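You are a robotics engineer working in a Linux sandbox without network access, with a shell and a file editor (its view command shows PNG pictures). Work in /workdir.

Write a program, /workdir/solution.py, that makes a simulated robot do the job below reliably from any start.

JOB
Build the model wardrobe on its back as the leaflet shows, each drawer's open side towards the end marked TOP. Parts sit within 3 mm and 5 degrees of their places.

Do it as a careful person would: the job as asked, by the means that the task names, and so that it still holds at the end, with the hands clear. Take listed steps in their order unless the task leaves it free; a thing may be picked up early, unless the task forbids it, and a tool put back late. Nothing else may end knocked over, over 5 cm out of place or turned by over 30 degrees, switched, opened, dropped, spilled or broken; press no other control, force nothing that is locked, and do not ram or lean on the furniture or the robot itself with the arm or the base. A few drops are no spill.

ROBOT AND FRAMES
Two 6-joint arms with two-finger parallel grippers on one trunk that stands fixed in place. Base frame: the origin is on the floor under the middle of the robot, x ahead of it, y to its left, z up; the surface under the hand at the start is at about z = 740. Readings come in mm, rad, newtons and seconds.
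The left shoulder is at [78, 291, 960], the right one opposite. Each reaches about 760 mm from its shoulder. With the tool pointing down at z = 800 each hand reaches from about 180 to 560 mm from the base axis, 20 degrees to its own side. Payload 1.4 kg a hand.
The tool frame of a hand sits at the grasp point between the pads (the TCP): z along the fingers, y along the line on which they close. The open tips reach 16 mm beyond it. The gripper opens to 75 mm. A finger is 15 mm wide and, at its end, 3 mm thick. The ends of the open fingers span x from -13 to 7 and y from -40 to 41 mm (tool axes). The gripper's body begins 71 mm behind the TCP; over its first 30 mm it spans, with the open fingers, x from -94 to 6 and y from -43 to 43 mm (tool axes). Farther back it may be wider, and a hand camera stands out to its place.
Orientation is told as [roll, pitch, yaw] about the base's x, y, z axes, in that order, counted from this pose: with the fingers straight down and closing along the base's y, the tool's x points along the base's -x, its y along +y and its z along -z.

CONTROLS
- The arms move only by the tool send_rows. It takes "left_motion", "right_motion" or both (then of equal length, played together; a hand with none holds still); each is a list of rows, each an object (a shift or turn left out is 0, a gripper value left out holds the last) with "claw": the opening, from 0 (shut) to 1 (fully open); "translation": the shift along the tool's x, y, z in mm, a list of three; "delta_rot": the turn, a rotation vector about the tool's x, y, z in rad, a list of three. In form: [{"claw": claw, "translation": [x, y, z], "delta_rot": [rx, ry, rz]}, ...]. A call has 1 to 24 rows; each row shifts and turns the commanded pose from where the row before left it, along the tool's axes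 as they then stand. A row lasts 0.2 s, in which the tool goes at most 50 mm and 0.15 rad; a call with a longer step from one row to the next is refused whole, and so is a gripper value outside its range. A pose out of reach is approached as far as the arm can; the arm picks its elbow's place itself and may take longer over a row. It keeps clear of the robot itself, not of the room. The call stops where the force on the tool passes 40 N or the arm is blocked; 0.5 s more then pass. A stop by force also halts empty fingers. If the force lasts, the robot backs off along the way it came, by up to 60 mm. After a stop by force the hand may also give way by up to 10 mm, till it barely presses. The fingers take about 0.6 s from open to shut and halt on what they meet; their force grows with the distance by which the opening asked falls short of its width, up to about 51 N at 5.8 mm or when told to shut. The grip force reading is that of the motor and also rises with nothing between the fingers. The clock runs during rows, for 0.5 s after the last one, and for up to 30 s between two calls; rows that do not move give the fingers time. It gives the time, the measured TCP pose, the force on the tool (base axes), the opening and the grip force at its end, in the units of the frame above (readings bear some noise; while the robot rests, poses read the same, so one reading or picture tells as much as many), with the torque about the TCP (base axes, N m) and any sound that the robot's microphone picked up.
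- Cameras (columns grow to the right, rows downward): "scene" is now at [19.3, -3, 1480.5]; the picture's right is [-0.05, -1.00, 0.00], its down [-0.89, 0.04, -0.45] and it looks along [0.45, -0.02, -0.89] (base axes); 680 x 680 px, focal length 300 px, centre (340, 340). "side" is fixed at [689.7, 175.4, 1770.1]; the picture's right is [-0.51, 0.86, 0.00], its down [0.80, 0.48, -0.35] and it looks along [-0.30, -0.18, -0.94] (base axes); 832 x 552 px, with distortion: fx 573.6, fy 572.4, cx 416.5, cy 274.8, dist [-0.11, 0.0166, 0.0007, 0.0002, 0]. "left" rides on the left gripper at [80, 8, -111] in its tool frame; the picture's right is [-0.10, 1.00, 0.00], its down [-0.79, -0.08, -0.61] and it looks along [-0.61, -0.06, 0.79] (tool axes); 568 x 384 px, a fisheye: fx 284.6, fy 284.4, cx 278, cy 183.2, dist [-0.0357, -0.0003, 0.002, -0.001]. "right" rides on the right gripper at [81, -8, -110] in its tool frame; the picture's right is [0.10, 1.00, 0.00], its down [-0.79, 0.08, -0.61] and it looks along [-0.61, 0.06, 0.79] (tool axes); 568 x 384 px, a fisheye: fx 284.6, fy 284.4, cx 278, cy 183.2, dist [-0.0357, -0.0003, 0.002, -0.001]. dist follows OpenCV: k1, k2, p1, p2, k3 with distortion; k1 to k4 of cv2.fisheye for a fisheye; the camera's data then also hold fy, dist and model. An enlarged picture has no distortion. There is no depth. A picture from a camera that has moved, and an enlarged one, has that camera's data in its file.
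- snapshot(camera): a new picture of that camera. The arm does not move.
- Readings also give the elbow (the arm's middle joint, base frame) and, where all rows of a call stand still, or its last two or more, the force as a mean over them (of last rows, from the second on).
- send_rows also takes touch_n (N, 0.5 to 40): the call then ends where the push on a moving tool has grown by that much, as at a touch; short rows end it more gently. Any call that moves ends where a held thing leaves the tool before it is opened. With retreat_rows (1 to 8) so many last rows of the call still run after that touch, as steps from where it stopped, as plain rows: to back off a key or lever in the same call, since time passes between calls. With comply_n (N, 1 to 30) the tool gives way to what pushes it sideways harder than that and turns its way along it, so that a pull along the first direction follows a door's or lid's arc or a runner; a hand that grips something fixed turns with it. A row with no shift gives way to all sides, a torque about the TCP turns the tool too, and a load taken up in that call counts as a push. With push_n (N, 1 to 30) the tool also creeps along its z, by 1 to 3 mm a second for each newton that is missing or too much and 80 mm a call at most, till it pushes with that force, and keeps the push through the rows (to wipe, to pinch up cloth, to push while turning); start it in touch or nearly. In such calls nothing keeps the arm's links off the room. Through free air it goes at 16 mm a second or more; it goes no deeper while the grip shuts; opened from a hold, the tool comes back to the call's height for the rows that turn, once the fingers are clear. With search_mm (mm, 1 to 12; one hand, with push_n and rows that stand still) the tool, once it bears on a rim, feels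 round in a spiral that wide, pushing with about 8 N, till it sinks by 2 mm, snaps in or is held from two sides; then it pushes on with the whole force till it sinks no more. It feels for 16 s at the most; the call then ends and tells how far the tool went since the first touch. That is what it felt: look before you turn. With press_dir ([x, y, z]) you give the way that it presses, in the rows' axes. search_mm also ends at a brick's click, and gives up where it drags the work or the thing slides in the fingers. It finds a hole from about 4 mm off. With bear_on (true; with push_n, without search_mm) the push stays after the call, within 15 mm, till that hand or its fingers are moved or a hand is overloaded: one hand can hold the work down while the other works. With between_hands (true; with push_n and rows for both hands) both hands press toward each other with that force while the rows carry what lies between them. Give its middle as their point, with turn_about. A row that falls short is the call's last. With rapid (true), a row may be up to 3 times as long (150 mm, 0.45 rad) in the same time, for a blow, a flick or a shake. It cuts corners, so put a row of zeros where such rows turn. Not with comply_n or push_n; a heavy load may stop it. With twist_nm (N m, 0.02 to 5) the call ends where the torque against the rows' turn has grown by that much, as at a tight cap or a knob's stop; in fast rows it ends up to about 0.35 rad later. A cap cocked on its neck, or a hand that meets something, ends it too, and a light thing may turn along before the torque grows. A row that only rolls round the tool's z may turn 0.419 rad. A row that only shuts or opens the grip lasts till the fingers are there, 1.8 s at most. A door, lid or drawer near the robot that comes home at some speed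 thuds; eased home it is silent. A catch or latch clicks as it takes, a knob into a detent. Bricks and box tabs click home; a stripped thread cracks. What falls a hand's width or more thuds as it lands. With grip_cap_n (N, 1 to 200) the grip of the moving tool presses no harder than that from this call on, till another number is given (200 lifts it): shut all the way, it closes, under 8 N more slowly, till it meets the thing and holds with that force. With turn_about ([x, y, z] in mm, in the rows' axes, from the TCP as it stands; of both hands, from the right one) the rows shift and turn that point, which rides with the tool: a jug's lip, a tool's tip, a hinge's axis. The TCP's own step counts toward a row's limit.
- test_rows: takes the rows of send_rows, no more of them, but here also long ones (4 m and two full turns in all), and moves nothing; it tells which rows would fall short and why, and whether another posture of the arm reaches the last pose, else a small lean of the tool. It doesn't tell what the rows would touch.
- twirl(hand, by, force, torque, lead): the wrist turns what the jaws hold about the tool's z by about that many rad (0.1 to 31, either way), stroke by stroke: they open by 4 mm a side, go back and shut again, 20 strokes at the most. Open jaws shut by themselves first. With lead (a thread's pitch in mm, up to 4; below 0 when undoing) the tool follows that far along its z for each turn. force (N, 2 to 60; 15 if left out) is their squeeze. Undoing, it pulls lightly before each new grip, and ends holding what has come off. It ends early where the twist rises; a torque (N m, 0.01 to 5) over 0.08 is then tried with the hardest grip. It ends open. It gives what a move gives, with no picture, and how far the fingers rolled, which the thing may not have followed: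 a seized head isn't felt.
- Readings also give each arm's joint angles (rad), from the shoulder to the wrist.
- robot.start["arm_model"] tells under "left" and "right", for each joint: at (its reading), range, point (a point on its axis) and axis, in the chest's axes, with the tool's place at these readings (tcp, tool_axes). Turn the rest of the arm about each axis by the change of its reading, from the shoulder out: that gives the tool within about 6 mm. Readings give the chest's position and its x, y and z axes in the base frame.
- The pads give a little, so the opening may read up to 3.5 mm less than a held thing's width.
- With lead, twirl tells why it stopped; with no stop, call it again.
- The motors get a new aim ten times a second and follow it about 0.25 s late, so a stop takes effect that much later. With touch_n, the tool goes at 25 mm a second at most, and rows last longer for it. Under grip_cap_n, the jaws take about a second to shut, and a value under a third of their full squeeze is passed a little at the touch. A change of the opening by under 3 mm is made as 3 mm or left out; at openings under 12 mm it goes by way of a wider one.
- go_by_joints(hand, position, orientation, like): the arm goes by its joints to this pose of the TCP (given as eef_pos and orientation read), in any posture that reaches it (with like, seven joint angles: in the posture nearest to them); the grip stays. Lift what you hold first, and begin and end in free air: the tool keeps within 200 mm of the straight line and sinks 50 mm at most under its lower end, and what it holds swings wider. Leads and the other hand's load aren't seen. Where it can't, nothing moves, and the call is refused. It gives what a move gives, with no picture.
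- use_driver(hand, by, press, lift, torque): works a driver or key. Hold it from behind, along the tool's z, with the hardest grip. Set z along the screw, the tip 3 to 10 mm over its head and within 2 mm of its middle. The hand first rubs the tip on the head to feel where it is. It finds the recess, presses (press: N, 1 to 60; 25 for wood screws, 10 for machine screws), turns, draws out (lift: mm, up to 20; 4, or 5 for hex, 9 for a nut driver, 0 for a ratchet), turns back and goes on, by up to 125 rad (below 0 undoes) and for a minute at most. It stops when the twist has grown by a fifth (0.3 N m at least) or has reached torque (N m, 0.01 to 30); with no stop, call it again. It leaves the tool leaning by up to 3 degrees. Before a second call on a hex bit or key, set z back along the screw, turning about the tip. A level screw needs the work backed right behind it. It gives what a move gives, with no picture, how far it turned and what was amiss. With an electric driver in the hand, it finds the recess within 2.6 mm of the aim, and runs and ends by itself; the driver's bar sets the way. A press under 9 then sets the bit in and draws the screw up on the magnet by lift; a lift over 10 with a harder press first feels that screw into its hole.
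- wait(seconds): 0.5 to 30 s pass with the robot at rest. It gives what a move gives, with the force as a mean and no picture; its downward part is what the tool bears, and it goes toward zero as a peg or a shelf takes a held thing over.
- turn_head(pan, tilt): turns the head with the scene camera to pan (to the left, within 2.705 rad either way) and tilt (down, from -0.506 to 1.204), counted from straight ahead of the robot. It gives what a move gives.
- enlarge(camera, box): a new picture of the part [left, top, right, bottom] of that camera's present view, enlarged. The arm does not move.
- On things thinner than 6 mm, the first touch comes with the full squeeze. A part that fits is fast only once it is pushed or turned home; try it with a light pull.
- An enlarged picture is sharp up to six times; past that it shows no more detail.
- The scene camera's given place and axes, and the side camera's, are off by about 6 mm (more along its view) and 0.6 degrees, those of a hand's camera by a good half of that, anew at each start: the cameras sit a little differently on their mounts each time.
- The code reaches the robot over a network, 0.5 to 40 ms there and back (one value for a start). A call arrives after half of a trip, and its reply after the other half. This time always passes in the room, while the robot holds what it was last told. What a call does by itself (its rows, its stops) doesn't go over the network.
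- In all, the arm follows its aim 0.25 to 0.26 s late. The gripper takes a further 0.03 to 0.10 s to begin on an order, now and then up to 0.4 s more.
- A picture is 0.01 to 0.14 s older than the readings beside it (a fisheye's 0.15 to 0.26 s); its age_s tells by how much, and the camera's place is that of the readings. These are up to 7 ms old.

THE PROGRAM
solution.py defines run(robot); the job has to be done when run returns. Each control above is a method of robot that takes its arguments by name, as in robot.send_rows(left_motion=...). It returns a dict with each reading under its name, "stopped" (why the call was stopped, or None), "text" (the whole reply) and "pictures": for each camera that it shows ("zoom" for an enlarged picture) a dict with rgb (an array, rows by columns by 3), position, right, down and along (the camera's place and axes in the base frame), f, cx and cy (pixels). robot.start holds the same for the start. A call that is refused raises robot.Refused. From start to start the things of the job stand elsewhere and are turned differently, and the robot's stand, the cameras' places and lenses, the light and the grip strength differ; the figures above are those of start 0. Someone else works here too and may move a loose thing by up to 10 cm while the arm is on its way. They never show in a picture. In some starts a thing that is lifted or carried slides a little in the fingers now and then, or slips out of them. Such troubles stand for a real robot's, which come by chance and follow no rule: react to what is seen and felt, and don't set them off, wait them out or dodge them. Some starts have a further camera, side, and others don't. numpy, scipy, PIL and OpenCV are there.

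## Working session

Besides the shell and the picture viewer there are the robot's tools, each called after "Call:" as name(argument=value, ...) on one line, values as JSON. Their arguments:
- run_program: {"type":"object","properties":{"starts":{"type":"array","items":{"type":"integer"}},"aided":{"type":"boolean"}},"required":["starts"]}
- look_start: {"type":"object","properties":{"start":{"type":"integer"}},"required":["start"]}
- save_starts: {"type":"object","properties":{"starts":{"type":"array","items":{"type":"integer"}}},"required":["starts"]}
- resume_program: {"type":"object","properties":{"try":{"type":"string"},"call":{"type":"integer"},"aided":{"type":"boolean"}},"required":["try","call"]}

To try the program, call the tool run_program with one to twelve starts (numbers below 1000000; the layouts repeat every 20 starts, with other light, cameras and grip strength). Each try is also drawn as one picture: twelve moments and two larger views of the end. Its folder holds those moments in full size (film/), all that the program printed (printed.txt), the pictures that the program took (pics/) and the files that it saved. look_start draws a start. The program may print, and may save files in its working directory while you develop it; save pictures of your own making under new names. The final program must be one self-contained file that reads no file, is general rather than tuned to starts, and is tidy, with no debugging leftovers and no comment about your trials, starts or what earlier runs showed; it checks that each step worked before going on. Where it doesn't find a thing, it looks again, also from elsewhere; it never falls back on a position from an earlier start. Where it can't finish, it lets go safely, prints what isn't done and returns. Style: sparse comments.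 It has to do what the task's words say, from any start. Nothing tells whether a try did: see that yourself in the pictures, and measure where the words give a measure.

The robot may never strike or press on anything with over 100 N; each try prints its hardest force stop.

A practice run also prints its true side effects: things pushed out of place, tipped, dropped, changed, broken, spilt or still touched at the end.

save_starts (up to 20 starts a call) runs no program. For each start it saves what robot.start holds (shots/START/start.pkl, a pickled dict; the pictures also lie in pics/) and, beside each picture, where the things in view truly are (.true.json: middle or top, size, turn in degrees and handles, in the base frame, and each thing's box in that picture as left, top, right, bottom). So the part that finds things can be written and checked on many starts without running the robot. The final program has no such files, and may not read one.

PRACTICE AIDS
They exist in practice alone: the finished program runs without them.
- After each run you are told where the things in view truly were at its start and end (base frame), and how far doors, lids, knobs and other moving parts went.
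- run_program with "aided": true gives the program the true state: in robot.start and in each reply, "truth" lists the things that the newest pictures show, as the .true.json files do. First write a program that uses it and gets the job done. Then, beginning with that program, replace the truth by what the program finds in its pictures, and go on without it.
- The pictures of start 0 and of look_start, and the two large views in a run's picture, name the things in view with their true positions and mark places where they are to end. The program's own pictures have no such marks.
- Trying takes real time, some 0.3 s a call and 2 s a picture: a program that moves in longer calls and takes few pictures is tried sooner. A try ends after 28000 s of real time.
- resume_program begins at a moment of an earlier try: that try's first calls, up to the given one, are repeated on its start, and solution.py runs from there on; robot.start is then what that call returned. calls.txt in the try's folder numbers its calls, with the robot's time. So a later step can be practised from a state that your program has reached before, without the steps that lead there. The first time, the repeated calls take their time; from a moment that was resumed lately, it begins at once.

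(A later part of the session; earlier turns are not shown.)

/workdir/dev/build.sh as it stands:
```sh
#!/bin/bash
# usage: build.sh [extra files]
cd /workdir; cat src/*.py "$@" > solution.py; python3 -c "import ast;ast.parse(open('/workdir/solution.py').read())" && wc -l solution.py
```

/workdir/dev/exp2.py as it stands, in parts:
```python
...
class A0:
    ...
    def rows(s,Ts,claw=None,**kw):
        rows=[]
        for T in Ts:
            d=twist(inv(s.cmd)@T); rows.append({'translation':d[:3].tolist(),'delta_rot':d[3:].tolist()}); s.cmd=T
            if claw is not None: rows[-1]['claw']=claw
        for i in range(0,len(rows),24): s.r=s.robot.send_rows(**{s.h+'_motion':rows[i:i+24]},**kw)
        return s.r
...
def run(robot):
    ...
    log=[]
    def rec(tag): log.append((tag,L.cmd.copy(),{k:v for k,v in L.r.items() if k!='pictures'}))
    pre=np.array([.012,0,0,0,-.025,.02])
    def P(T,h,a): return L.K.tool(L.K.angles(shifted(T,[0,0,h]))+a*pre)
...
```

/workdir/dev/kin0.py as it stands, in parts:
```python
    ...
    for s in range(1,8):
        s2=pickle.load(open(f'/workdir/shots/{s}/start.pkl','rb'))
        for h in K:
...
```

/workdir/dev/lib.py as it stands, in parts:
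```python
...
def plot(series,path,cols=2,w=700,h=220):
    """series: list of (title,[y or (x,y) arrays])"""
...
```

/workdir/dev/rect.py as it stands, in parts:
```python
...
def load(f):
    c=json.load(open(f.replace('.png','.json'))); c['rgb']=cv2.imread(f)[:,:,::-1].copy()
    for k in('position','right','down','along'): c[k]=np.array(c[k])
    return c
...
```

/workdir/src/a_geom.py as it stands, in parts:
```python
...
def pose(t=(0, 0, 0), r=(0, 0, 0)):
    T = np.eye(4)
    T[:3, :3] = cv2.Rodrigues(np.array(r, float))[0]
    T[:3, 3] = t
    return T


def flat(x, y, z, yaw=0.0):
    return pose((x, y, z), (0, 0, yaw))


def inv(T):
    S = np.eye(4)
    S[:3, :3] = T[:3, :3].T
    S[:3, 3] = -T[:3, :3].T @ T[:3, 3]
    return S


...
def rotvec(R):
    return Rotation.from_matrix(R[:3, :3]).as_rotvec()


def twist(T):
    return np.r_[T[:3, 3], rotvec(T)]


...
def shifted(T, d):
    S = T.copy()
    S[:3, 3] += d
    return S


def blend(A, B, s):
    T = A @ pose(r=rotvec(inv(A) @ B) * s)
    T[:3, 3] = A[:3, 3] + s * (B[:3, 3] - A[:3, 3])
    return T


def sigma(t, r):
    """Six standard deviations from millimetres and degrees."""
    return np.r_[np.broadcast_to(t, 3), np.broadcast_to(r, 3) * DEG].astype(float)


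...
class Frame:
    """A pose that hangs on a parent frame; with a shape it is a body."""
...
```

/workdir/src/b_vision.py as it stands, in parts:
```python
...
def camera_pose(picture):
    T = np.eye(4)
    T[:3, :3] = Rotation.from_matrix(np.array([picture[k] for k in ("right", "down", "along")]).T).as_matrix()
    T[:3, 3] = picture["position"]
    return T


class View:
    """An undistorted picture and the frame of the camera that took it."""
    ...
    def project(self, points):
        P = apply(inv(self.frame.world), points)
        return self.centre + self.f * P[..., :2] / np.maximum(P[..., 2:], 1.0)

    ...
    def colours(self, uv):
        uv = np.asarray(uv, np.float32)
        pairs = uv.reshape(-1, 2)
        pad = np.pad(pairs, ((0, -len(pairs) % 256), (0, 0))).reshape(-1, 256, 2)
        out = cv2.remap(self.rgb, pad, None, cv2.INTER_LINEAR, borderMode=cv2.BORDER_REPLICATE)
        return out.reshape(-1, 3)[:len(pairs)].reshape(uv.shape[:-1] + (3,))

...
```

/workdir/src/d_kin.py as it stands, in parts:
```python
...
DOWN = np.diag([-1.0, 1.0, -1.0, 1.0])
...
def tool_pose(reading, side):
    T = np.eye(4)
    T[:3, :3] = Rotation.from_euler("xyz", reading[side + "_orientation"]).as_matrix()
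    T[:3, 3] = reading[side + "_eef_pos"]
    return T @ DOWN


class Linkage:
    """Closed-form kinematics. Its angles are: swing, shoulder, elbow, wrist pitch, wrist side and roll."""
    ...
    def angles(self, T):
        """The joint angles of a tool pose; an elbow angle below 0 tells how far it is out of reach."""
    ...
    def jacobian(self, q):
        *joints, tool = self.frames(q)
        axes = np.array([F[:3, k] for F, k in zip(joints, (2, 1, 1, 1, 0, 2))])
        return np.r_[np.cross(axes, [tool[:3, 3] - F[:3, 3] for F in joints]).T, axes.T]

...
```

View /tmp/p.png

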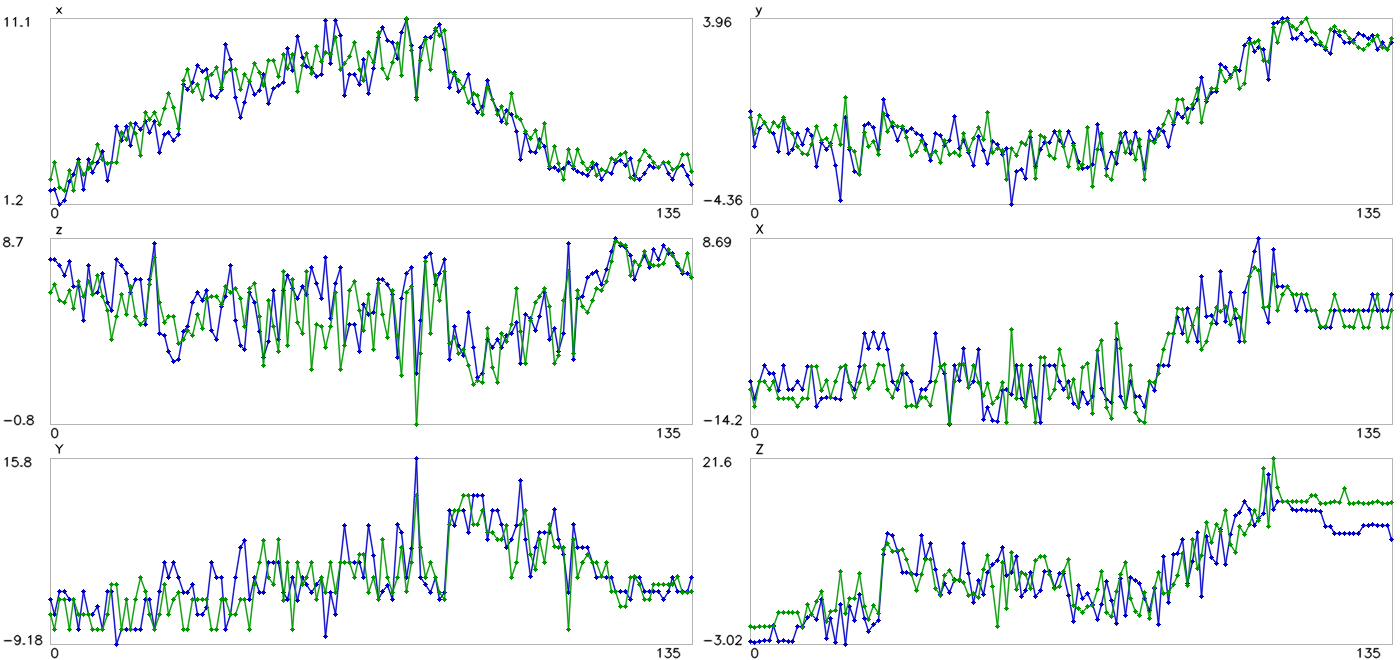

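```bash
cd /workdir && cat > dev/an4.py <<'EOF'
exec(open('/workdir/dev/lib.py').read()); src=open('/workdir/dev/exp2.py').read().split("    pickle.dump")[0]; exec(src)
E=[]
for nd in (3,4):
  for rn,shot in(('009_start0',0),('009_start21',1)):
    L=pickle.load(open(f'runs/{rn}/log.pkl','rb'))
    class Fake:
        start=pickle.load(open(f'shots/{shot}/start.pkl','rb')); cmds=[]
        def send_rows(s,left_motion):
            for r in left_motion: s.T=s.T@pose(np.round(r['translation'],1),np.round(r['delta_rot'],nd))
            s.cmds.append(s.T.copy()); return {}
    f=Fake(); f.T=tool_pose(f.start,'left'); run(f); C=f.cmds[1:]
    e=np.array([np.r_[tool_pose(l[2],'left')[:3,3]-c[:3,3],rotvec(tool_pose(l[2],'left')@inv(c))*1000] for l,c in zip(L,C)])
    a=np.arctan2(40-300,360-60); R=np.array([[np.cos(a),np.sin(a)],[-np.sin(a),np.cos(a)]])
    e[:,:2]=e[:,:2]@R.T; e[:,3:5]=e[:,3:5]@R.T
    E.append(e)
    if nd==3:
      for t in dict.fromkeys(l[0] for l in L):
        x=e[[i for i,l in enumerate(L) if l[0]==t][1:]]; print(t,x.mean(0),x.std(0))
plot([('rtzRTZ'[k],[e[:,k] for e in E[:3]]) for k in range(6)],'/tmp/p.png')
EOF
python3 dev/an4.py
```

```text
P1fix [  1.79  -0.39   6.54  -2.55 -10.35  -5.53] [0.7  0.26 0.91 0.71 2.07 0.89]
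P1rnd [ 1.72 -1.18  5.62 -2.16 -9.63 -2.89] [1.06 0.85 1.81 0.43 4.68 1.85]
P2fix [ 1.78  0.49  5.64 -2.74  1.09  6.49] [0.86 0.45 1.03 2.38 5.31 2.12]
P2rnd [ 0.94 -0.02  5.56 -3.54 20.49  5.05] [0.77 0.77 1.41 2.01 5.18 2.34]
P3fix [ 0.74  0.52  5.53 -1.59 40.03  5.2 ] [1.41 0.64 1.47 2.51 7.69 1.44]
P3rnd [ 1.5   0.9   6.52 -0.57 58.69  5.42] [0.85 0.78 1.71 2.56 7.29 2.28]
P4fix [ -0.25  -0.17   3.23 -25.75  98.15  -6.19] [ 0.66  0.37  0.98 10.18 12.04  6.55]
P4rnd [ -0.96  -0.56   3.75 -73.87 141.65 -30.82] [ 0.69  0.5   1.32 15.29 13.92  6.93]
creep [ -2.19  -1.78   6.48 -97.82 156.86 -46.59] [0.96 0.71 0.64 0.8  1.88 1.41]
P1fix [  1.85   0.22   6.06  -6.51 -12.72   0.12] [0.64 0.46 0.5  0.65 1.87 0.95]
P1rnd [  1.78  -0.49   5.38  -6.3  -10.04   2.69] [0.59 0.83 1.09 0.65 2.63 1.98]
P2fix [ 1.98  0.41  5.76 -6.61 -2.2   8.93] [0.54 0.25 0.83 1.33 4.58 1.9 ]
P2rnd [ 1.15  0.57  5.2  -6.29 20.46  7.52] [0.7  0.53 1.62 2.3  6.97 2.62]
P3fix [ 0.98  0.89  5.07 -4.15 39.3  10.31] [0.82 0.34 1.35 1.39 5.93 1.58]
P3rnd [ 1.19  0.57  5.35 -2.81 58.05  8.77] [1.21 0.73 2.17 1.77 6.7  2.44]
P4fix [ -0.26   0.08   2.63 -27.91  96.5   -2.75] [ 0.63  0.29  1.09 10.06  9.94  5.87]
P4rnd [ -0.28  -0.16   4.16 -76.07 138.27 -26.59] [ 0.73  0.62  1.34 15.6  13.56  7.31]
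creep [  -2.01   -1.31    6.34 -101.02  155.61  -40.14] [0.77 0.77 0.88 0.73 2.41 0.5 ]
```

View /tmp/p.png

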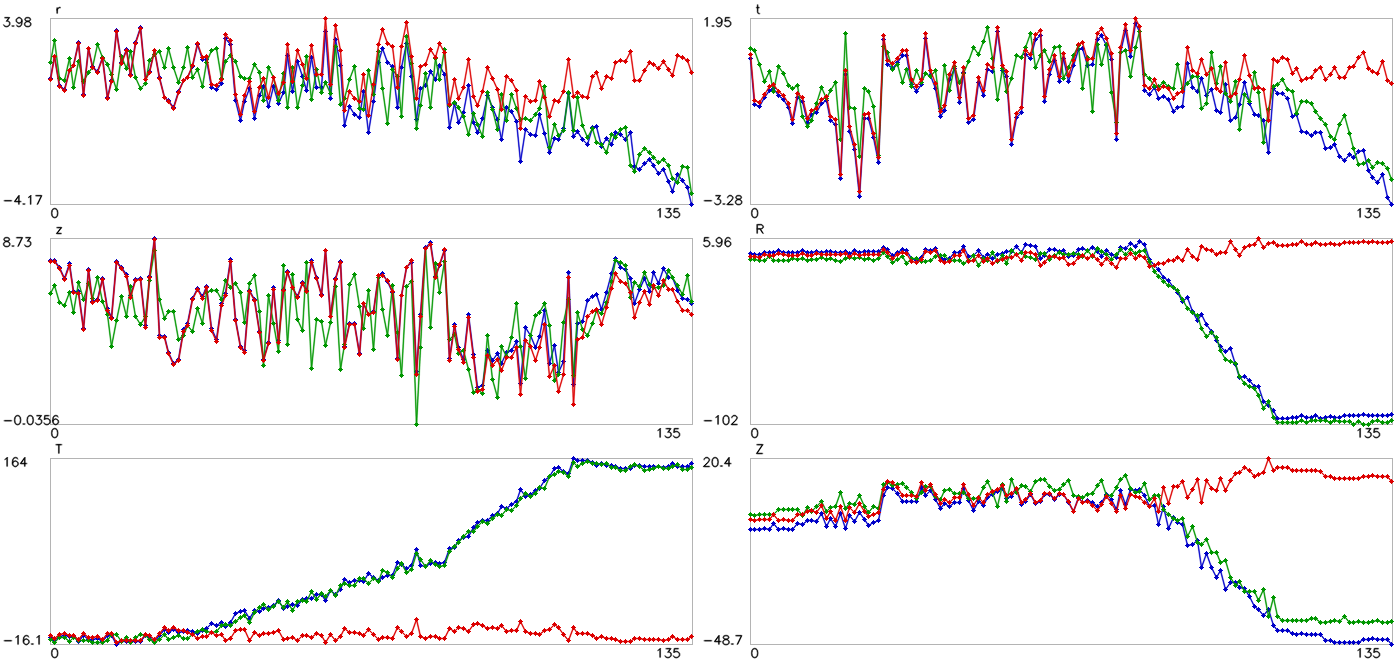

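```bash
cd /workdir && ls runs/007_start0/pics/*.png runs/002_start0/pics/*.png runs/004_start0/pics/*.png | tr '\n' ' '; cat runs/007_start0/calls.txt | head -40; tail -30 runs/007_start0/solution.py; cat dev/mont.py
```

```text
runs/002_start0/pics/000_left.png runs/002_start0/pics/000_right.png runs/002_start0/pics/000_scene.png runs/002_start0/pics/000_side.png runs/002_start0/pics/001_zoom.png runs/002_start0/pics/002_zoom.png runs/002_start0/pics/003_zoom.png runs/002_start0/pics/004_zoom.png runs/002_start0/pics/005_zoom.png runs/002_start0/pics/006_zoom.png runs/002_start0/pics/007_zoom.png runs/002_start0/pics/008_zoom.png runs/002_start0/pics/009_zoom.png runs/002_start0/pics/010_zoom.png runs/004_start0/pics/000_left.png runs/004_start0/pics/000_right.png runs/004_start0/pics/000_scene.png runs/004_start0/pics/000_side.png runs/004_start0/pics/007_left.png runs/004_start0/pics/008_zoom.png runs/004_start0/pics/009_zoom.png runs/004_start0/pics/010_zoom.png runs/004_start0/pics/011_zoom.png runs/007_start0/pics/000_left.png runs/007_start0/pics/000_right.png runs/007_start0/pics/000_scene.png runs/007_start0/pics/000_side.png runs/007_start0/pics/005_zoom.png runs/007_start0/pics/006_zoom.png runs/007_start0/pics/007_zoom.png runs/007_start0/pics/010_zoom.png runs/007_start0/pics/012_zoom.png runs/007_start0/pics/014_zoom.png runs/007_start0/pics/017_zoom.png runs/007_start0/pics/018_zoom.png runs/007_start0/pics/022_zoom.png runs/007_start0/pics/023_zoom.png runs/007_start0/pics/024_zoom.png 1 1.8 s send_rows
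2 5.5 s send_rows
3 9.1 s send_rows
4 9.1 s enlarge
5 9.1 s enlarge
6 9.1 s enlarge
7 11.3 s send_rows
8 11.3 s enlarge
9 13.2 s send_rows
10 13.2 s enlarge
11 15.2 s send_rows
12 15.2 s enlarge
13 19.3 s send_rows
14 19.3 s enlarge
15 19.4 s enlarge
16 24.7 s send_rows
17 26.8 s send_rows
18 26.8 s enlarge
19 26.9 s enlarge
20 26.9 s enlarge
21 26.9 s test_rows
        for i in range(n):
            row={'translation':(Rc.T@(p-s.p)/n).tolist(),'delta_rot':(rv/n).tolist()}
            if claw is not None: row['claw']=claw
            rows.append(row);Rc=Rc@Rot.from_rotvec(rv/n).as_matrix()
        rows+=[{'translation':[0,0,0]}]*extra
        for i in range(0,len(rows),24):
            s.r=s.robot.send_rows(**{s.h+'_motion':rows[i:i+24]},**kw)
            if s.r['stopped']: print('STOPPED',s.r['stopped']); break
        s.p,s.R=p,R
        return s.r
    def show(s,tag=''):
        p,R=pose(s.r,s.h)
        print(tag,'cmd',s.p,'err',p-s.p,'rot',np.degrees(Rot.from_matrix(R@s.R.T).as_rotvec()),'q',np.array(s.r[s.h+'_joint angles'])[[0,1,3,4,5,6]].round(4).tolist(),'F',s.r[s.h+'_ft_force'],'gap',s.r[s.h+'_finger_gap'],s.r[s.h+'_gripper_force'])
def run(robot):
    L=Arm(robot,'left');Rr=Arm(robot,'right')
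    def shots(a,boxes):
        a.show()
        for b in boxes: robot.enlarge(camera=a.h,box=b)
    B3=[[140,10,420,270],[210,30,350,170]]
    L.go([330,200,920],toolR(0),extra=2); L.show()
    Rr.go([330,-200,980],toolR(90,0))
    Rr.go([330,-40,980],toolR(90,70),extra=2); shots(Rr,B3)
    robot.enlarge(camera='left',box=[140,60,420,330])
    L.go(claw=0.35,extra=5); L.show();robot.enlarge(camera='left',box=[140,60,420,330])
    L.go(claw=0.12,extra=5); L.show();robot.enlarge(camera='left',box=[140,60,420,330])
    L.go(claw=0.0,extra=5); L.show();robot.enlarge(camera='left',box=[140,60,420,330])
    L.go([330,200,920],toolR(-90),claw=0.35,extra=2); L.show(); shots(Rr,B3)
    L.go([330,200,920],toolR(80),claw=0.35,extra=2); L.show(); shots(Rr,B3)
    robot.enlarge(camera='scene',box=[60,130,360,430])
    print(robot.test_rows(left_motion=[{'translation':[0,0,0]}]))
import sys
from PIL import Image, ImageDraw
out,cols,size=sys.argv[1],int(sys.argv[2]),int(sys.argv[3]); fs=sys.argv[4:]
rows=(len(fs)+cols-1)//cols
W=Image.new('RGB',(cols*size,rows*size))
for i,f in enumerate(fs):
    im=Image.open(f).convert('RGB'); k=size/max(im.size); im=im.resize((int(im.width*k),int(im.height*k)),Image.LANCZOS)
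    ImageDraw.Draw(im).text((3,3),f.split('/')[-1],fill=(255,255,0)); W.paste(im,((i%cols)*size,(i//cols)*size))
W.save(out)
```

View /tmp/o0.png

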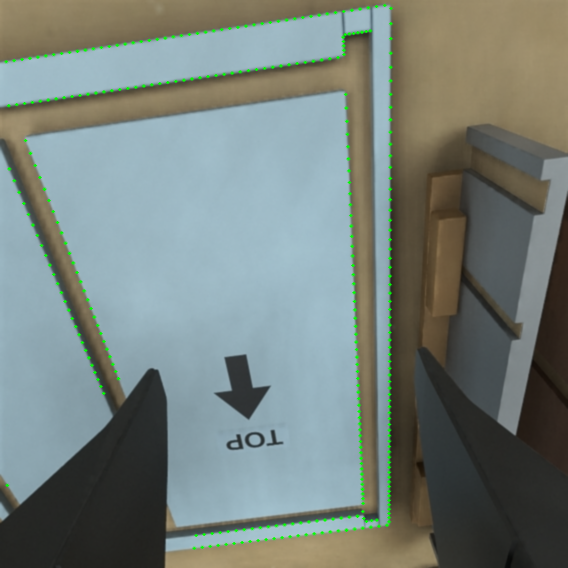

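```bash
cd /workdir && ls runs/007_start0/pics/ | grep zoom.png; python3 dev/mont.py /tmp/m.png 4 420 runs/007_start0/pics/*zoom.png
```

```text
005_zoom.png
006_zoom.png
007_zoom.png
010_zoom.png
012_zoom.png
014_zoom.png
017_zoom.png
018_zoom.png
022_zoom.png
023_zoom.png
024_zoom.png
```

View /tmp/m.png

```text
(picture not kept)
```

```bash
cd /workdir && python3 dev/mont.py /tmp/m2.png 4 380 runs/002_start0/pics/*zoom.png
```

```text
(no output)
```

View /tmp/m2.png

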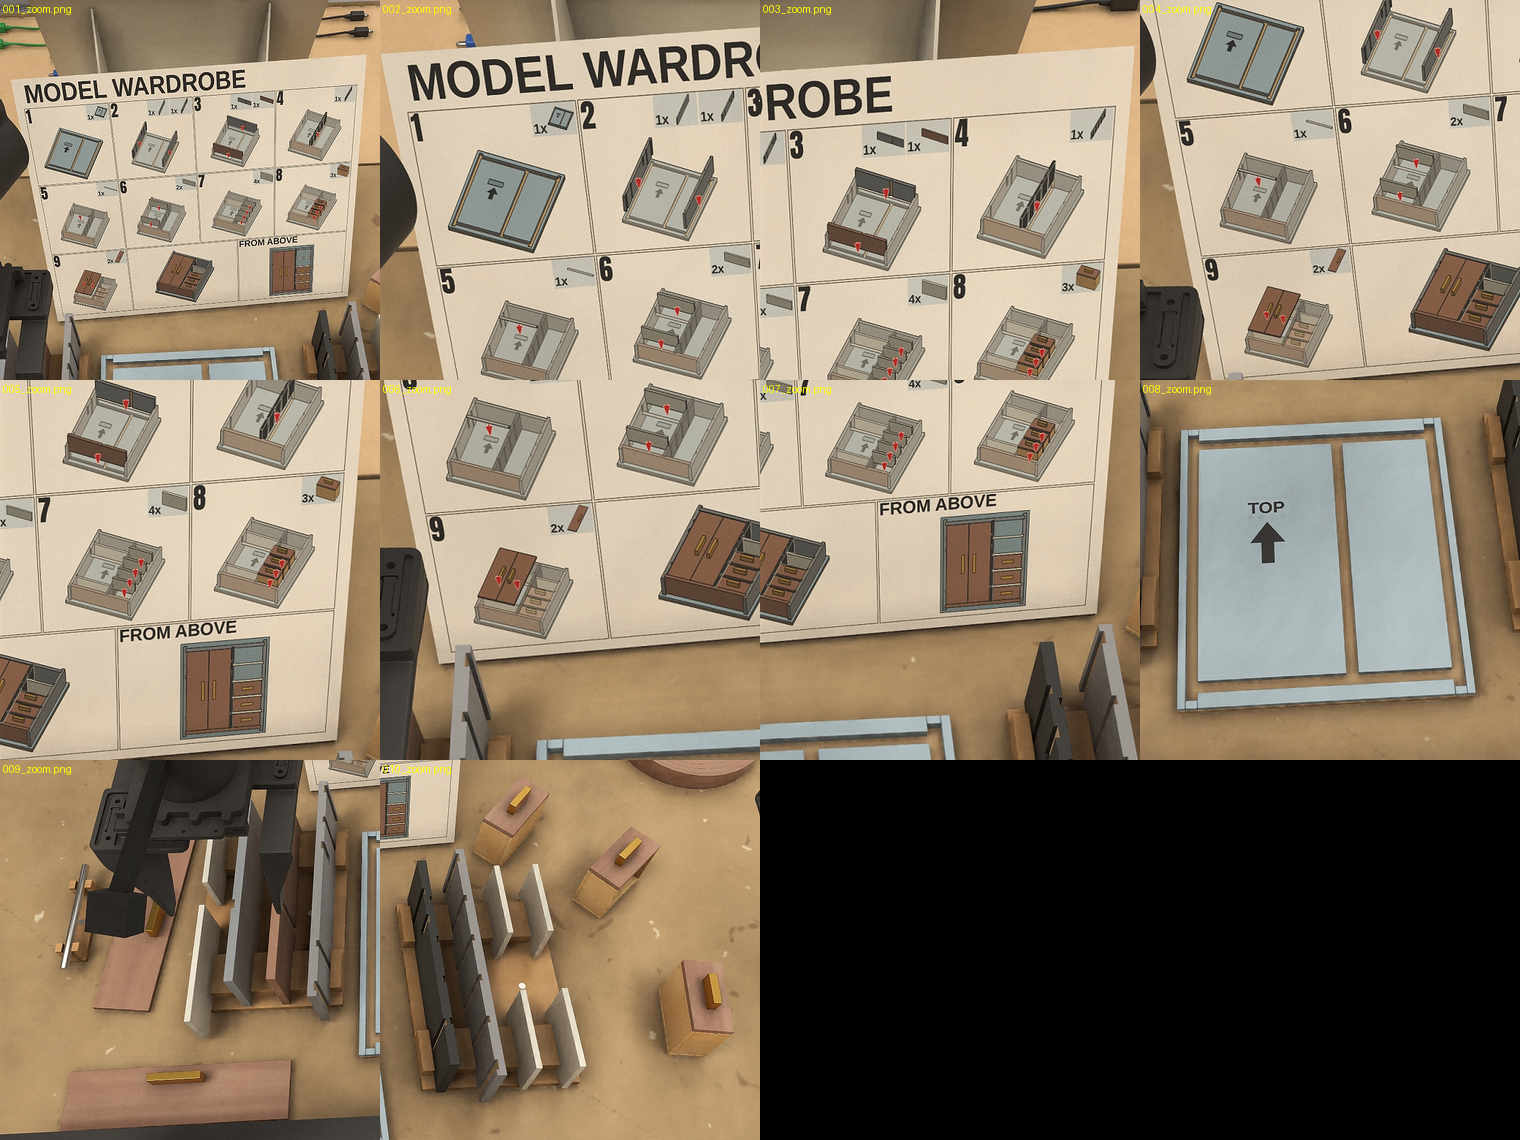

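```bash
cd /workdir && cat > dev/tips.py <<'EOF'
exec(open('/workdir/dev/lib.py').read())
from scipy.optimize import least_squares
ims=[]
def case(p,T):
    mount=inv(T)@camera_pose(p); v=View(p,Frame(mount))
    g=v.rgb.max(2); m=(g<75).astype(np.uint8)
    m=cv2.morphologyEx(m,cv2.MORPH_OPEN,np.ones((3,3),np.uint8))
    n,lab=cv2.connectedComponents(m); out=[]
    for s in(-1,1):
        uv=v.project(np.array([7,s*41.,-8])).round().astype(int); k=lab[uv[1],uv[0]]
        c=max(cv2.findContours((lab==k).astype(np.uint8),cv2.RETR_EXTERNAL,cv2.CHAIN_APPROX_NONE)[0],key=len)[:,0]
        out.append(c)
    return v,out
for rn in('008_start0','008_start21'):
    log=pickle.load(open(f'runs/{rn}/log.pkl','rb')); p=log[5][3]; T=tool_pose(log[5][2],'left')
    v,cs=case(p,T)
    tips=np.array([c[c[:,1]<=c[:,1].min()+1].mean(0)-[0,.8] for c in cs]); M0=v.frame.local.copy()
    def res(x):
        v.frame.local=M0@pose(x[:3],x[3:]); return np.r_[(v.project(np.array([[7,-38.7,16],[7,38.7,16]]))-tips).ravel()/.3,x/sigma(3,.35)]
    x=least_squares(res,np.zeros(6)).x; res(x); print(x*[1,1,1,57,57,57],v.frame.local[:3,3],M0[:3,3])
    E=v.frame.local
    for s,c in zip((-1,1),cs):
        c=c[(c[:,1]<560)&(c[:,0]>3)&(c[:,0]<564)]
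        rays=np.c_[(c-v.centre)/v.f,np.ones(len(c))]@E[:3,:3].T
        A=E[:3,3]+rays*((7-E[0,3])/rays[:,:1]); B=E[:3,3]+rays*((s*37.5-E[1,3])/rays[:,1:2])
        outer=s*A[:,1]>38.5
        a=A[outer]; print('outer',s,[(z,round(np.median(np.abs(a[np.abs(a[:,2]-z)<.6,1]))-37.5,2)) for z in(15,14,12,8,4,0,-5,-10,-15,-20,-25,-30) if (np.abs(a[:,2]-z)<.6).any()])
        b=B[~outer]; print('inner',s,[(x,round(np.median(b[np.abs(b[:,0]-x)<1,2]),1)) for x in(4,0,-4,-8,-12,-16,-20,-25,-30,-40) if (np.abs(b[:,0]-x)<1).any()])
    ims.append(cv2.resize(p['rgb'][330:568,:,::-1],None,fx=2.5,fy=2.5,interpolation=cv2.INTER_CUBIC))
cv2.imwrite('/tmp/o.png',np.vstack(ims))
EOF
python3 dev/tips.py
```

```text
[ 7.57 16.32 51.2  -0.36 -5.33 14.81] [ 35.3   11.05 -79.1 ] [  80.05    7.72 -109.62]
outer -1 []
inner -1 [(4, np.float64(10.8)), (0, np.float64(-26.5)), (-4, np.float64(5.0)), (-8, np.float64(2.9)), (-12, np.float64(9.1)), (-16, np.float64(26.8)), (-20, np.float64(38.0)), (-25, np.float64(34.6)), (-30, np.float64(19.2))]
outer 1 [(15, np.float64(1.98)), (14, np.float64(1.91)), (12, np.float64(1.58)), (8, np.float64(2.39)), (4, np.float64(1.2)), (0, np.float64(1.52)), (-5, np.float64(1.81)), (-10, np.float64(1.69)), (-15, np.float64(1.57)), (-20, np.float64(2.43))]
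inner 1 [(4, np.float64(5.7)), (0, np.float64(7.7)), (-4, np.float64(9.5)), (-8, np.float64(12.2)), (-12, np.float64(14.4)), (-16, np.float64(-1.9)), (-20, np.float64(21.9)), (-25, np.float64(23.6)), (-30, np.float64(27.5)), (-40, np.float64(31.3))]
[-30.05  58.37  41.66  -2.29  28.47 -41.32] [  11.83  -29.49 -112.7 ] [  80.18    7.47 -109.9 ]
outer -1 [(0, np.float64(1.09))]
inner -1 [(4, np.float64(-88.2)), (0, np.float64(-212.9)), (-4, np.float64(-323.7)), (-8, np.float64(-438.3)), (-12, np.float64(-553.2)), (-16, np.float64(-666.9)), (-20, np.float64(-763.3)), (-25, np.float64(-900.3))]
outer 1 []
inner 1 [(4, np.float64(-12.8)), (0, np.float64(-7.8)), (-4, np.float64(-11.9)), (-8, np.float64(-17.8)), (-12, np.float64(-12.5)), (-16, np.float64(0.2)), (-20, np.float64(-19.3)), (-25, np.float64(-53.8))]
```

View /tmp/o.png

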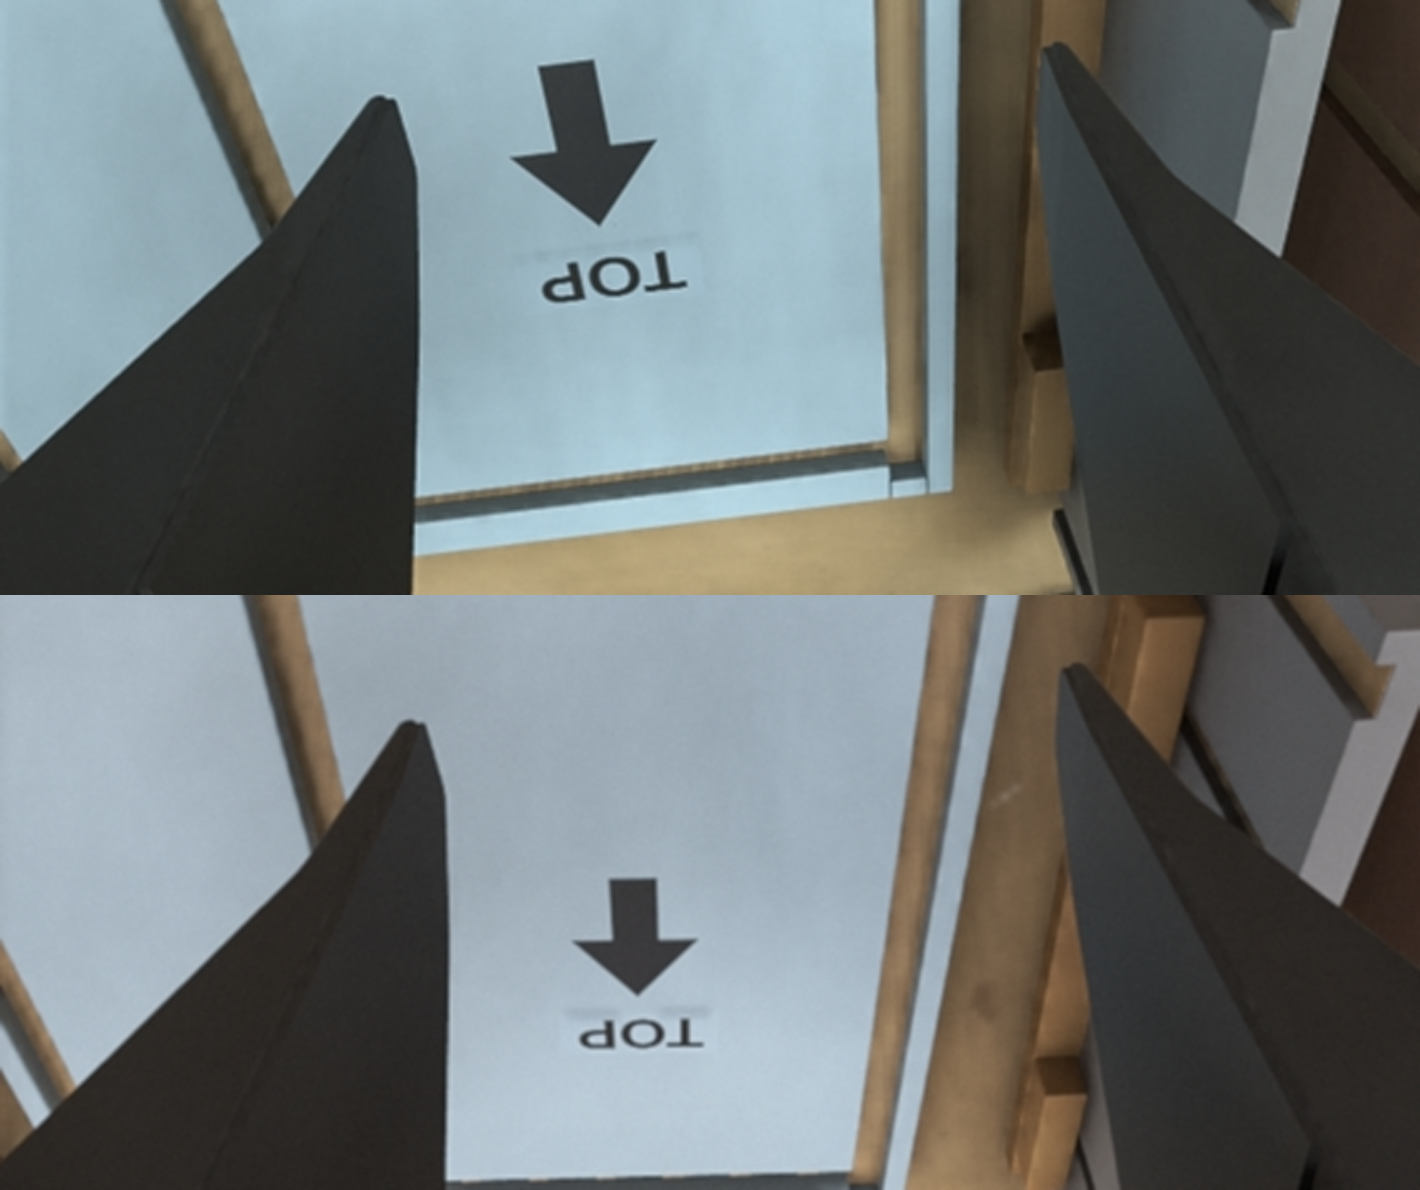

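```bash
cd /workdir && cat > dev/tips.py <<'EOF'
exec(open('/workdir/dev/lib.py').read())
from scipy.optimize import least_squares
pts=[[[(385,96),(268,238),(0,487),(417,178),(413,595)],[(1054,42),(1173,176),(1420,368),(1040,125),(1072,450)]],
     [[(415,125),(303,275),(0,560),(446,205),(445,595)],[(1073,67),(1197,200),(1420,380),(1056,150),(1090,490)]]]
pts=(np.array(pts)+.5)/2.5-.5+[0,330]
V=[]
for rn in('008_start0','008_start21'):
    log=pickle.load(open(f'runs/{rn}/log.pkl','rb')); p=log[5][3]; T=tool_pose(log[5][2],'left'); M=inv(T)@camera_pose(p); V.append((View(p,Frame(M)),M)); print(log[5][2]['left_finger_gap'])
def res(x):
    y1,z1,y2,x3,x4,z3,xk,x2=x[12:]; r=[]
    for i,(v,M) in enumerate(V):
        v.frame.local=M@pose(x[6*i:6*i+3],x[6*i+3:6*i+6]); r+=list(x[6*i:6*i+6]/sigma(2.5,.3))
        for j,s in enumerate((-1,1)):
            uv=v.project(np.array([[7,38.7,16],[xk,y1,z1],[x2,y2,-25],[x3,37.5,z3],[x4,37.5,-20]])*[1,s,1]); P=pts[i,j]
            for k in(0,1,3): r+=list((uv[k]-P[k])/(.5 if k==0 else 1))
            for a,b in((1,2),(3,4)):
                t=uv[b]-uv[a]; t/=np.linalg.norm(t); d=P[b]-uv[a]; r.append((t[0]*d[1]-t[1]*d[0])/.5)
    return np.r_[r,(z3-16)/1,(xk-7)/2,(x2-7)/2]
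o=least_squares(res,np.r_[np.zeros(12),43,0,52,-5,-40,16,7,7]); print(o.x[:12].reshape(2,6)*[1,1,1,57,57,57],o.x[12:],o.fun)
EOF
python3 dev/tips.py
```

```text
75.0
75.0
[[ 1.67  0.41 -0.8  -0.23 -0.16 -0.41]
 [-0.03 -1.78 -3.01  0.16 -0.41 -0.29]] [ 45.98  -8.47  53.    -4.45 -33.24  15.85   5.07   4.95] [ 0.67  0.16 -0.32 -0.76 -0.55 -1.37 -0.98 -0.79 -0.53  1.12  0.15 -1.22 -0.64  1.98 -1.17  0.83  0.72  0.16 -1.48  1.75  0.26  1.04 -0.01 -0.71 -1.2   0.52 -1.37 -0.96 -1.8  -1.46 -0.54 -2.34 -0.39
 -1.74  0.56  0.93 -2.26  1.89 -1.65  1.11 -0.74  1.36 -0.25  4.47 -0.15 -0.96 -1.02]
```

```bash
cd /workdir && python3 - <<'EOF'
exec(open('/workdir/dev/lib.py').read())
ims=[]
for s in range(20):
    st=pickle.load(open(f'shots/{s}/start.pkl','rb')); p=st['pictures']['scene']; v=View(p,Frame(camera_pose(p)))
    X,Y=np.meshgrid(np.arange(950,130,-2.8),np.arange(560,-660,-2.8),indexing='ij')
    im=v.colours(v.project(np.stack([X,Y,np.full_like(X,740)],-1))).astype(np.uint8)[:,:,::-1].copy()
    cv2.putText(im,str(s),(5,20),0,.7,(0,255,255),2); ims.append(im)
cv2.imwrite('/tmp/o.png',np.vstack([np.hstack(ims[i:i+4]) for i in range(0,20,4)]))
EOF
```

```text
(no output)
```

View /tmp/o.png

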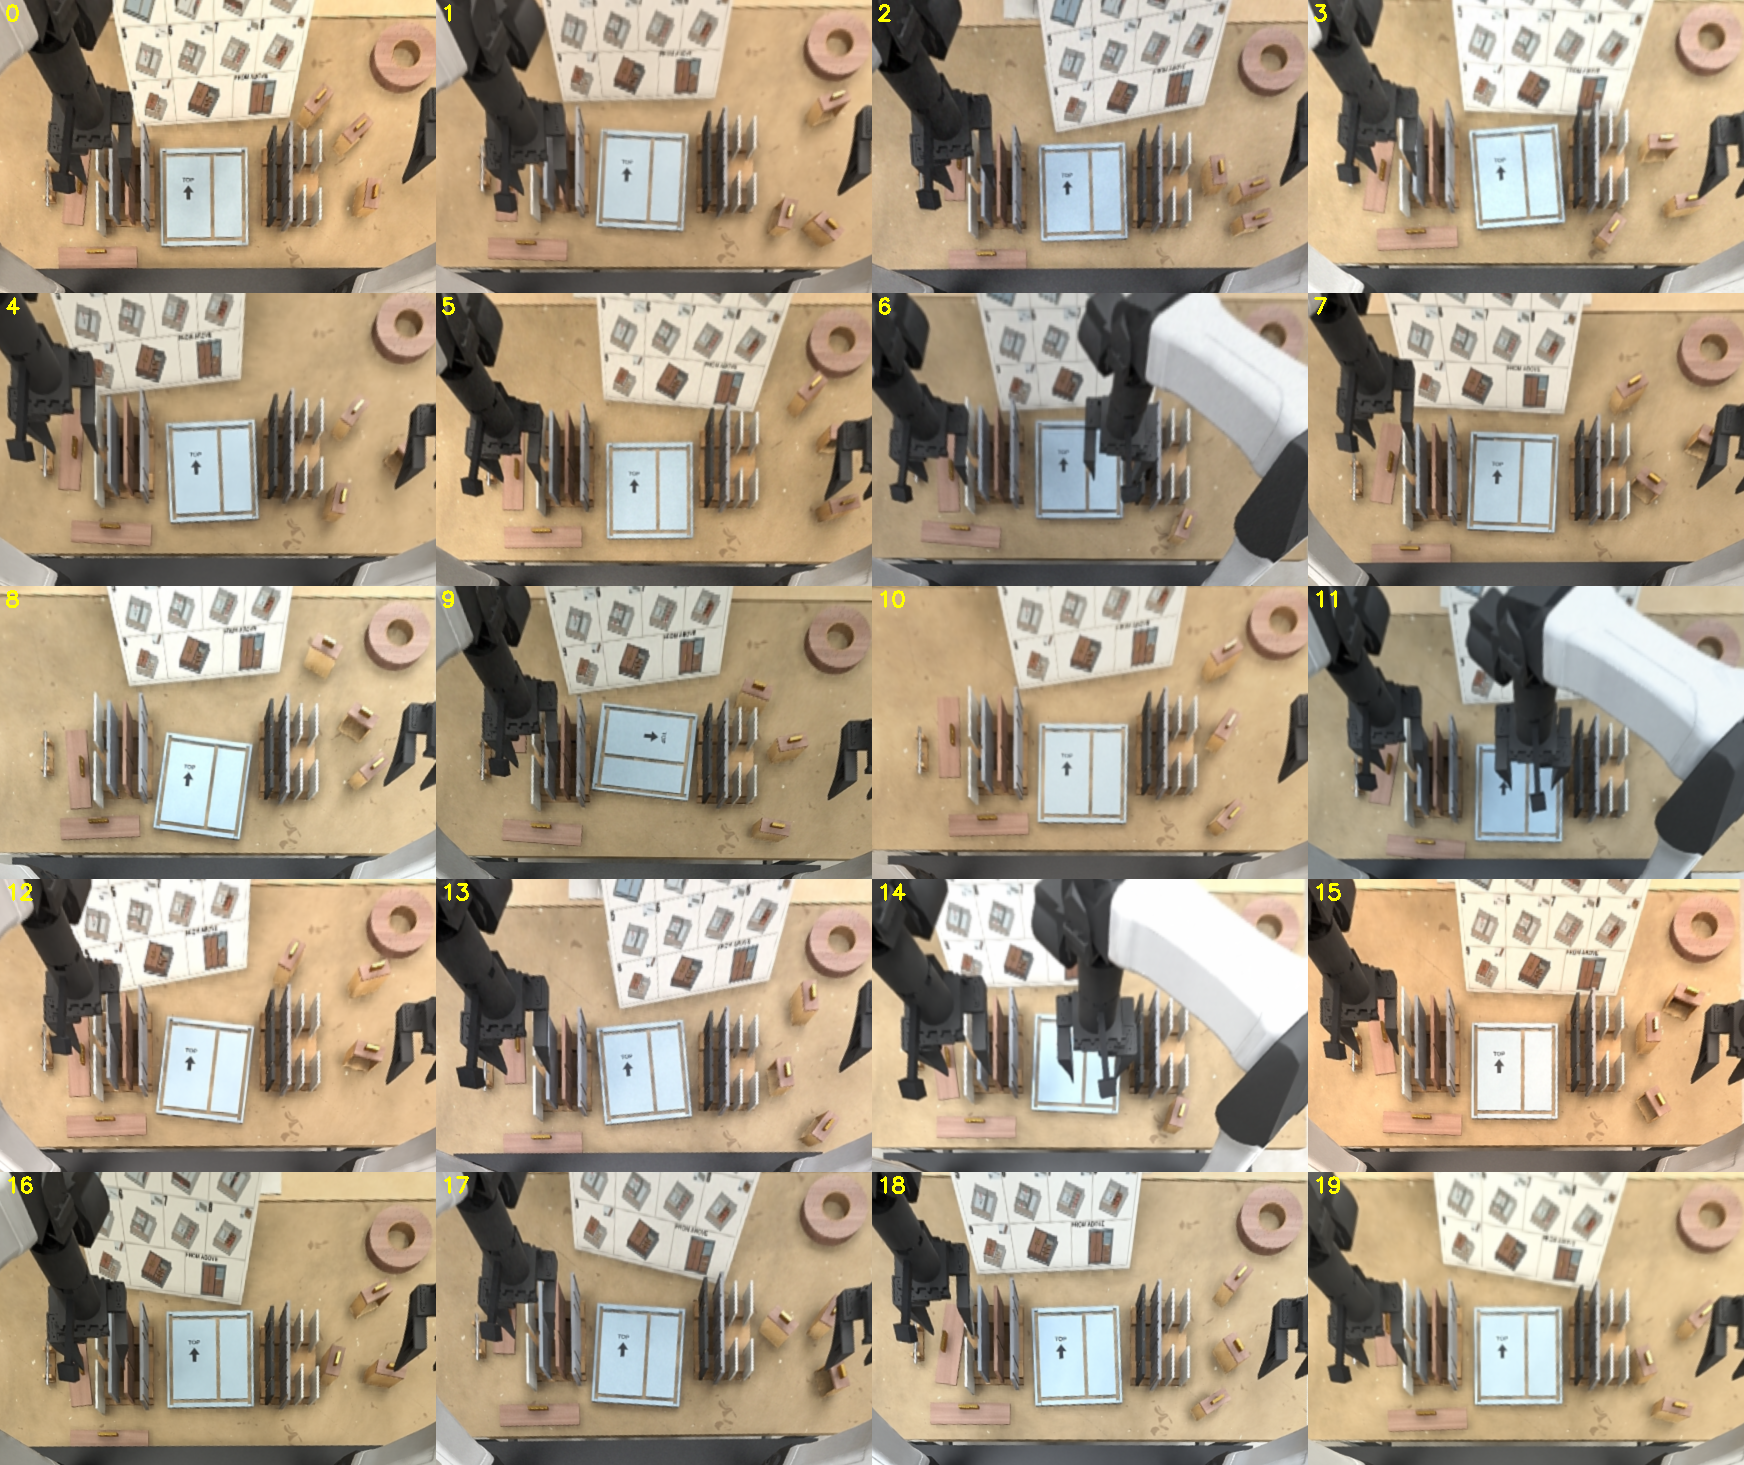

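```bash
cd /workdir && cat >> dev/an4.py <<'EOF'
print('joint lags (read-cmd) mrad')
for rn,shot in(('009_start0',0),('009_start21',1)):
    L=pickle.load(open(f'runs/{rn}/log.pkl','rb'))
    class Fake:
        start=pickle.load(open(f'shots/{shot}/start.pkl','rb')); cmds=[]
        def send_rows(s,left_motion):
            for r in left_motion: s.T=s.T@pose(np.round(r['translation'],1),np.round(r['delta_rot'],4))
            s.cmds.append(s.T.copy()); return {}
    f=Fake(); f.T=tool_pose(f.start,'left'); run(f); C=f.cmds[1:]; K=Linkage(f.start,'left')
    e=np.array([K.angles(tool_pose(l[2],'left'))-K.angles(c) for l,c in zip(L,C)])*1e3
    for t in dict.fromkeys(l[0] for l in L):
        x=e[[i for i,l in enumerate(L) if l[0]==t][1:]]; print(t,x.mean(0),x.std(0))
    print('dq per mm down',(K.angles(shifted(C[0],[0,0,-1]))-K.angles(C[0]))*1e3); print(K.jacobian(K.angles(C[0]))); print(K.limits,K.base,K.wrist,K.drop,K.upper,K.fore)
EOF
python3 dev/an4.py | sed -n '/joint lags/,$p'
```

```text
joint lags (read-cmd) mrad
P1fix [  0.82  -8.27 -13.42  12.99  -4.67  -2.6 ] [0.6  1.36 3.71 3.53 0.69 0.87]
P1rnd [ -1.07  -7.13 -11.37  10.69  -4.     1.52] [1.92 2.97 4.82 3.34 0.45 3.35]
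P2fix [  3.54  -6.12 -13.    11.85  -4.35   5.37] [0.91 1.04 4.78 3.58 2.39 2.2 ]
P2rnd [ 3.06 -8.01 -9.37 10.13 -6.37  3.84] [1.93 3.1  5.65 4.48 2.12 2.33]
P3fix [  4.14  -6.91 -11.09  11.37  -6.21   1.88] [1.48 1.42 7.07 3.86 2.46 2.14]
P3rnd [  4.97  -4.18 -19.73  16.71  -6.67  -0.51] [1.64 4.65 4.79 4.23 1.9  2.21]
P4fix [  3.15   0.33 -12.54  12.62  -5.74   4.47] [0.84 1.9  3.64 2.21 3.29 3.55]
P4rnd [ 1.08 -5.29 -4.56  7.03  0.91 12.85] [1.62 3.76 4.08 4.03 2.93 4.  ]
creep [  0.79 -12.2   -5.32   6.84   3.    13.17] [0.6  1.33 1.87 1.95 0.7  1.28]
dq per mm down [ 0.    1.13  2.27 -3.4   0.    0.  ]
[[ 260.03  -78.8  -246.64 -191.33  103.88    0.05]
 [ 300.32   61.6   192.8   149.56  131.11  -43.99]
 [  -0.   -376.8  -220.92   21.26  -19.88    0.01]
 [   0.      0.62    0.62    0.62    0.79   -0.07]
 [   0.      0.79    0.79    0.79   -0.61    0.  ]
 [   1.      0.      0.      0.      0.06    1.  ]]
[[-3.02  2.58]
 [-3.11  0.49]
 [ 0.    2.81]
 [-2.87  0.21]
 [-1.54  1.54]
 [-2.06  2.06]] [ 60. 300. 960.] [ -43.99    0.05 -166.26] 74.02647977354717 263.9771770437741 252.1604846124785
P1fix [ 2.58 -9.74 -8.78  7.8  -5.09 -2.04] [1.19 1.3  3.13 1.87 0.63 1.43]
P1rnd [  0.91  -6.91 -10.36   9.39  -4.52   1.79] [1.91 2.09 2.62 2.16 0.59 3.26]
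P2fix [ 3.46 -8.47 -9.44  7.65 -4.84  4.55] [0.77 0.98 3.15 2.85 1.34 1.71]
P2rnd [  4.1   -6.27 -10.42   9.92  -5.91   1.81] [1.41 4.02 5.76 4.53 2.32 2.65]
P3fix [  4.88  -5.5  -11.2   10.41  -5.8    2.75] [0.85 1.19 5.12 4.78 1.54 2.09]
P3rnd [  3.96  -4.21 -14.56  11.95  -5.97   0.3 ] [1.58 3.91 6.77 4.29 2.07 2.66]
P4fix [ 3.41 -0.   -9.33  8.95 -5.01  4.04] [0.88 1.12 4.59 4.38 3.15 2.63]
P4rnd [ 1.84 -5.54 -5.78  6.15  1.24 12.7 ] [1.47 3.52 4.06 4.05 2.65 3.97]
creep [  2.26 -11.83  -5.02   6.1    2.78  14.52] [0.6  1.78 2.46 1.91 0.78 0.54]
dq per mm down [ 0.    1.13  2.27 -3.4   0.    0.  ]
[[ 260.26  -78.86 -246.64 -191.25  103.98   -0.  ]
 [ 300.15   61.74  193.09  149.72  131.04  -44.03]
 [  -0.   -376.79 -220.95   21.33  -19.88    0.  ]
 [   0.      0.62    0.62    0.62    0.79   -0.07]
 [   0.      0.79    0.79    0.79   -0.62    0.  ]
 [   1.      0.      0.      0.      0.06    1.  ]]
[[-3.02  2.58]
 [-3.11  0.49]
 [ 0.    2.81]
 [-2.87  0.21]
 [-1.54  1.54]
 [-2.06  2.06]] [ 60.1 300.1 960.1] [ -44.03   -0.   -166.26] 74.06731764304948 263.9858329532098 252.29120079780824
```

```bash
cd /workdir && cat > dev/exp3.py <<'EOF'

import pickle
def run(robot):
    r=robot.start; rows={}
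    for h,y in(('left',520),('right',-560)):
        A=tool_pose(r,h); B=flat(250,y,1000)@DOWN; n=16
        rows[h+'_motion']=[dict(translation=d[:3].tolist(),delta_rot=d[3:].tolist()) for d in(twist(inv(blend(A,B,i/n))@blend(A,B,(i+1)/n)) for i in range(n))]
    robot.send_rows(**rows)
    r=robot.turn_head(pan=0,tilt=1.08); print(r['pictures'].keys())
    p=robot.snapshot(camera='scene')['pictures']['scene']; v=View(p,Frame(camera_pose(p)))
    print(v.project(np.array([[180,500,740],[180,-640,740],[800,500,740],[800,-640,800]])))
    for top in(150,260):
        for left in(130,280,430):
            robot.enlarge(camera='scene',box=[left,top,left+170,top+170])
EOF
dev/build.sh dev/exp3.py
```

```text
549 solution.py
```

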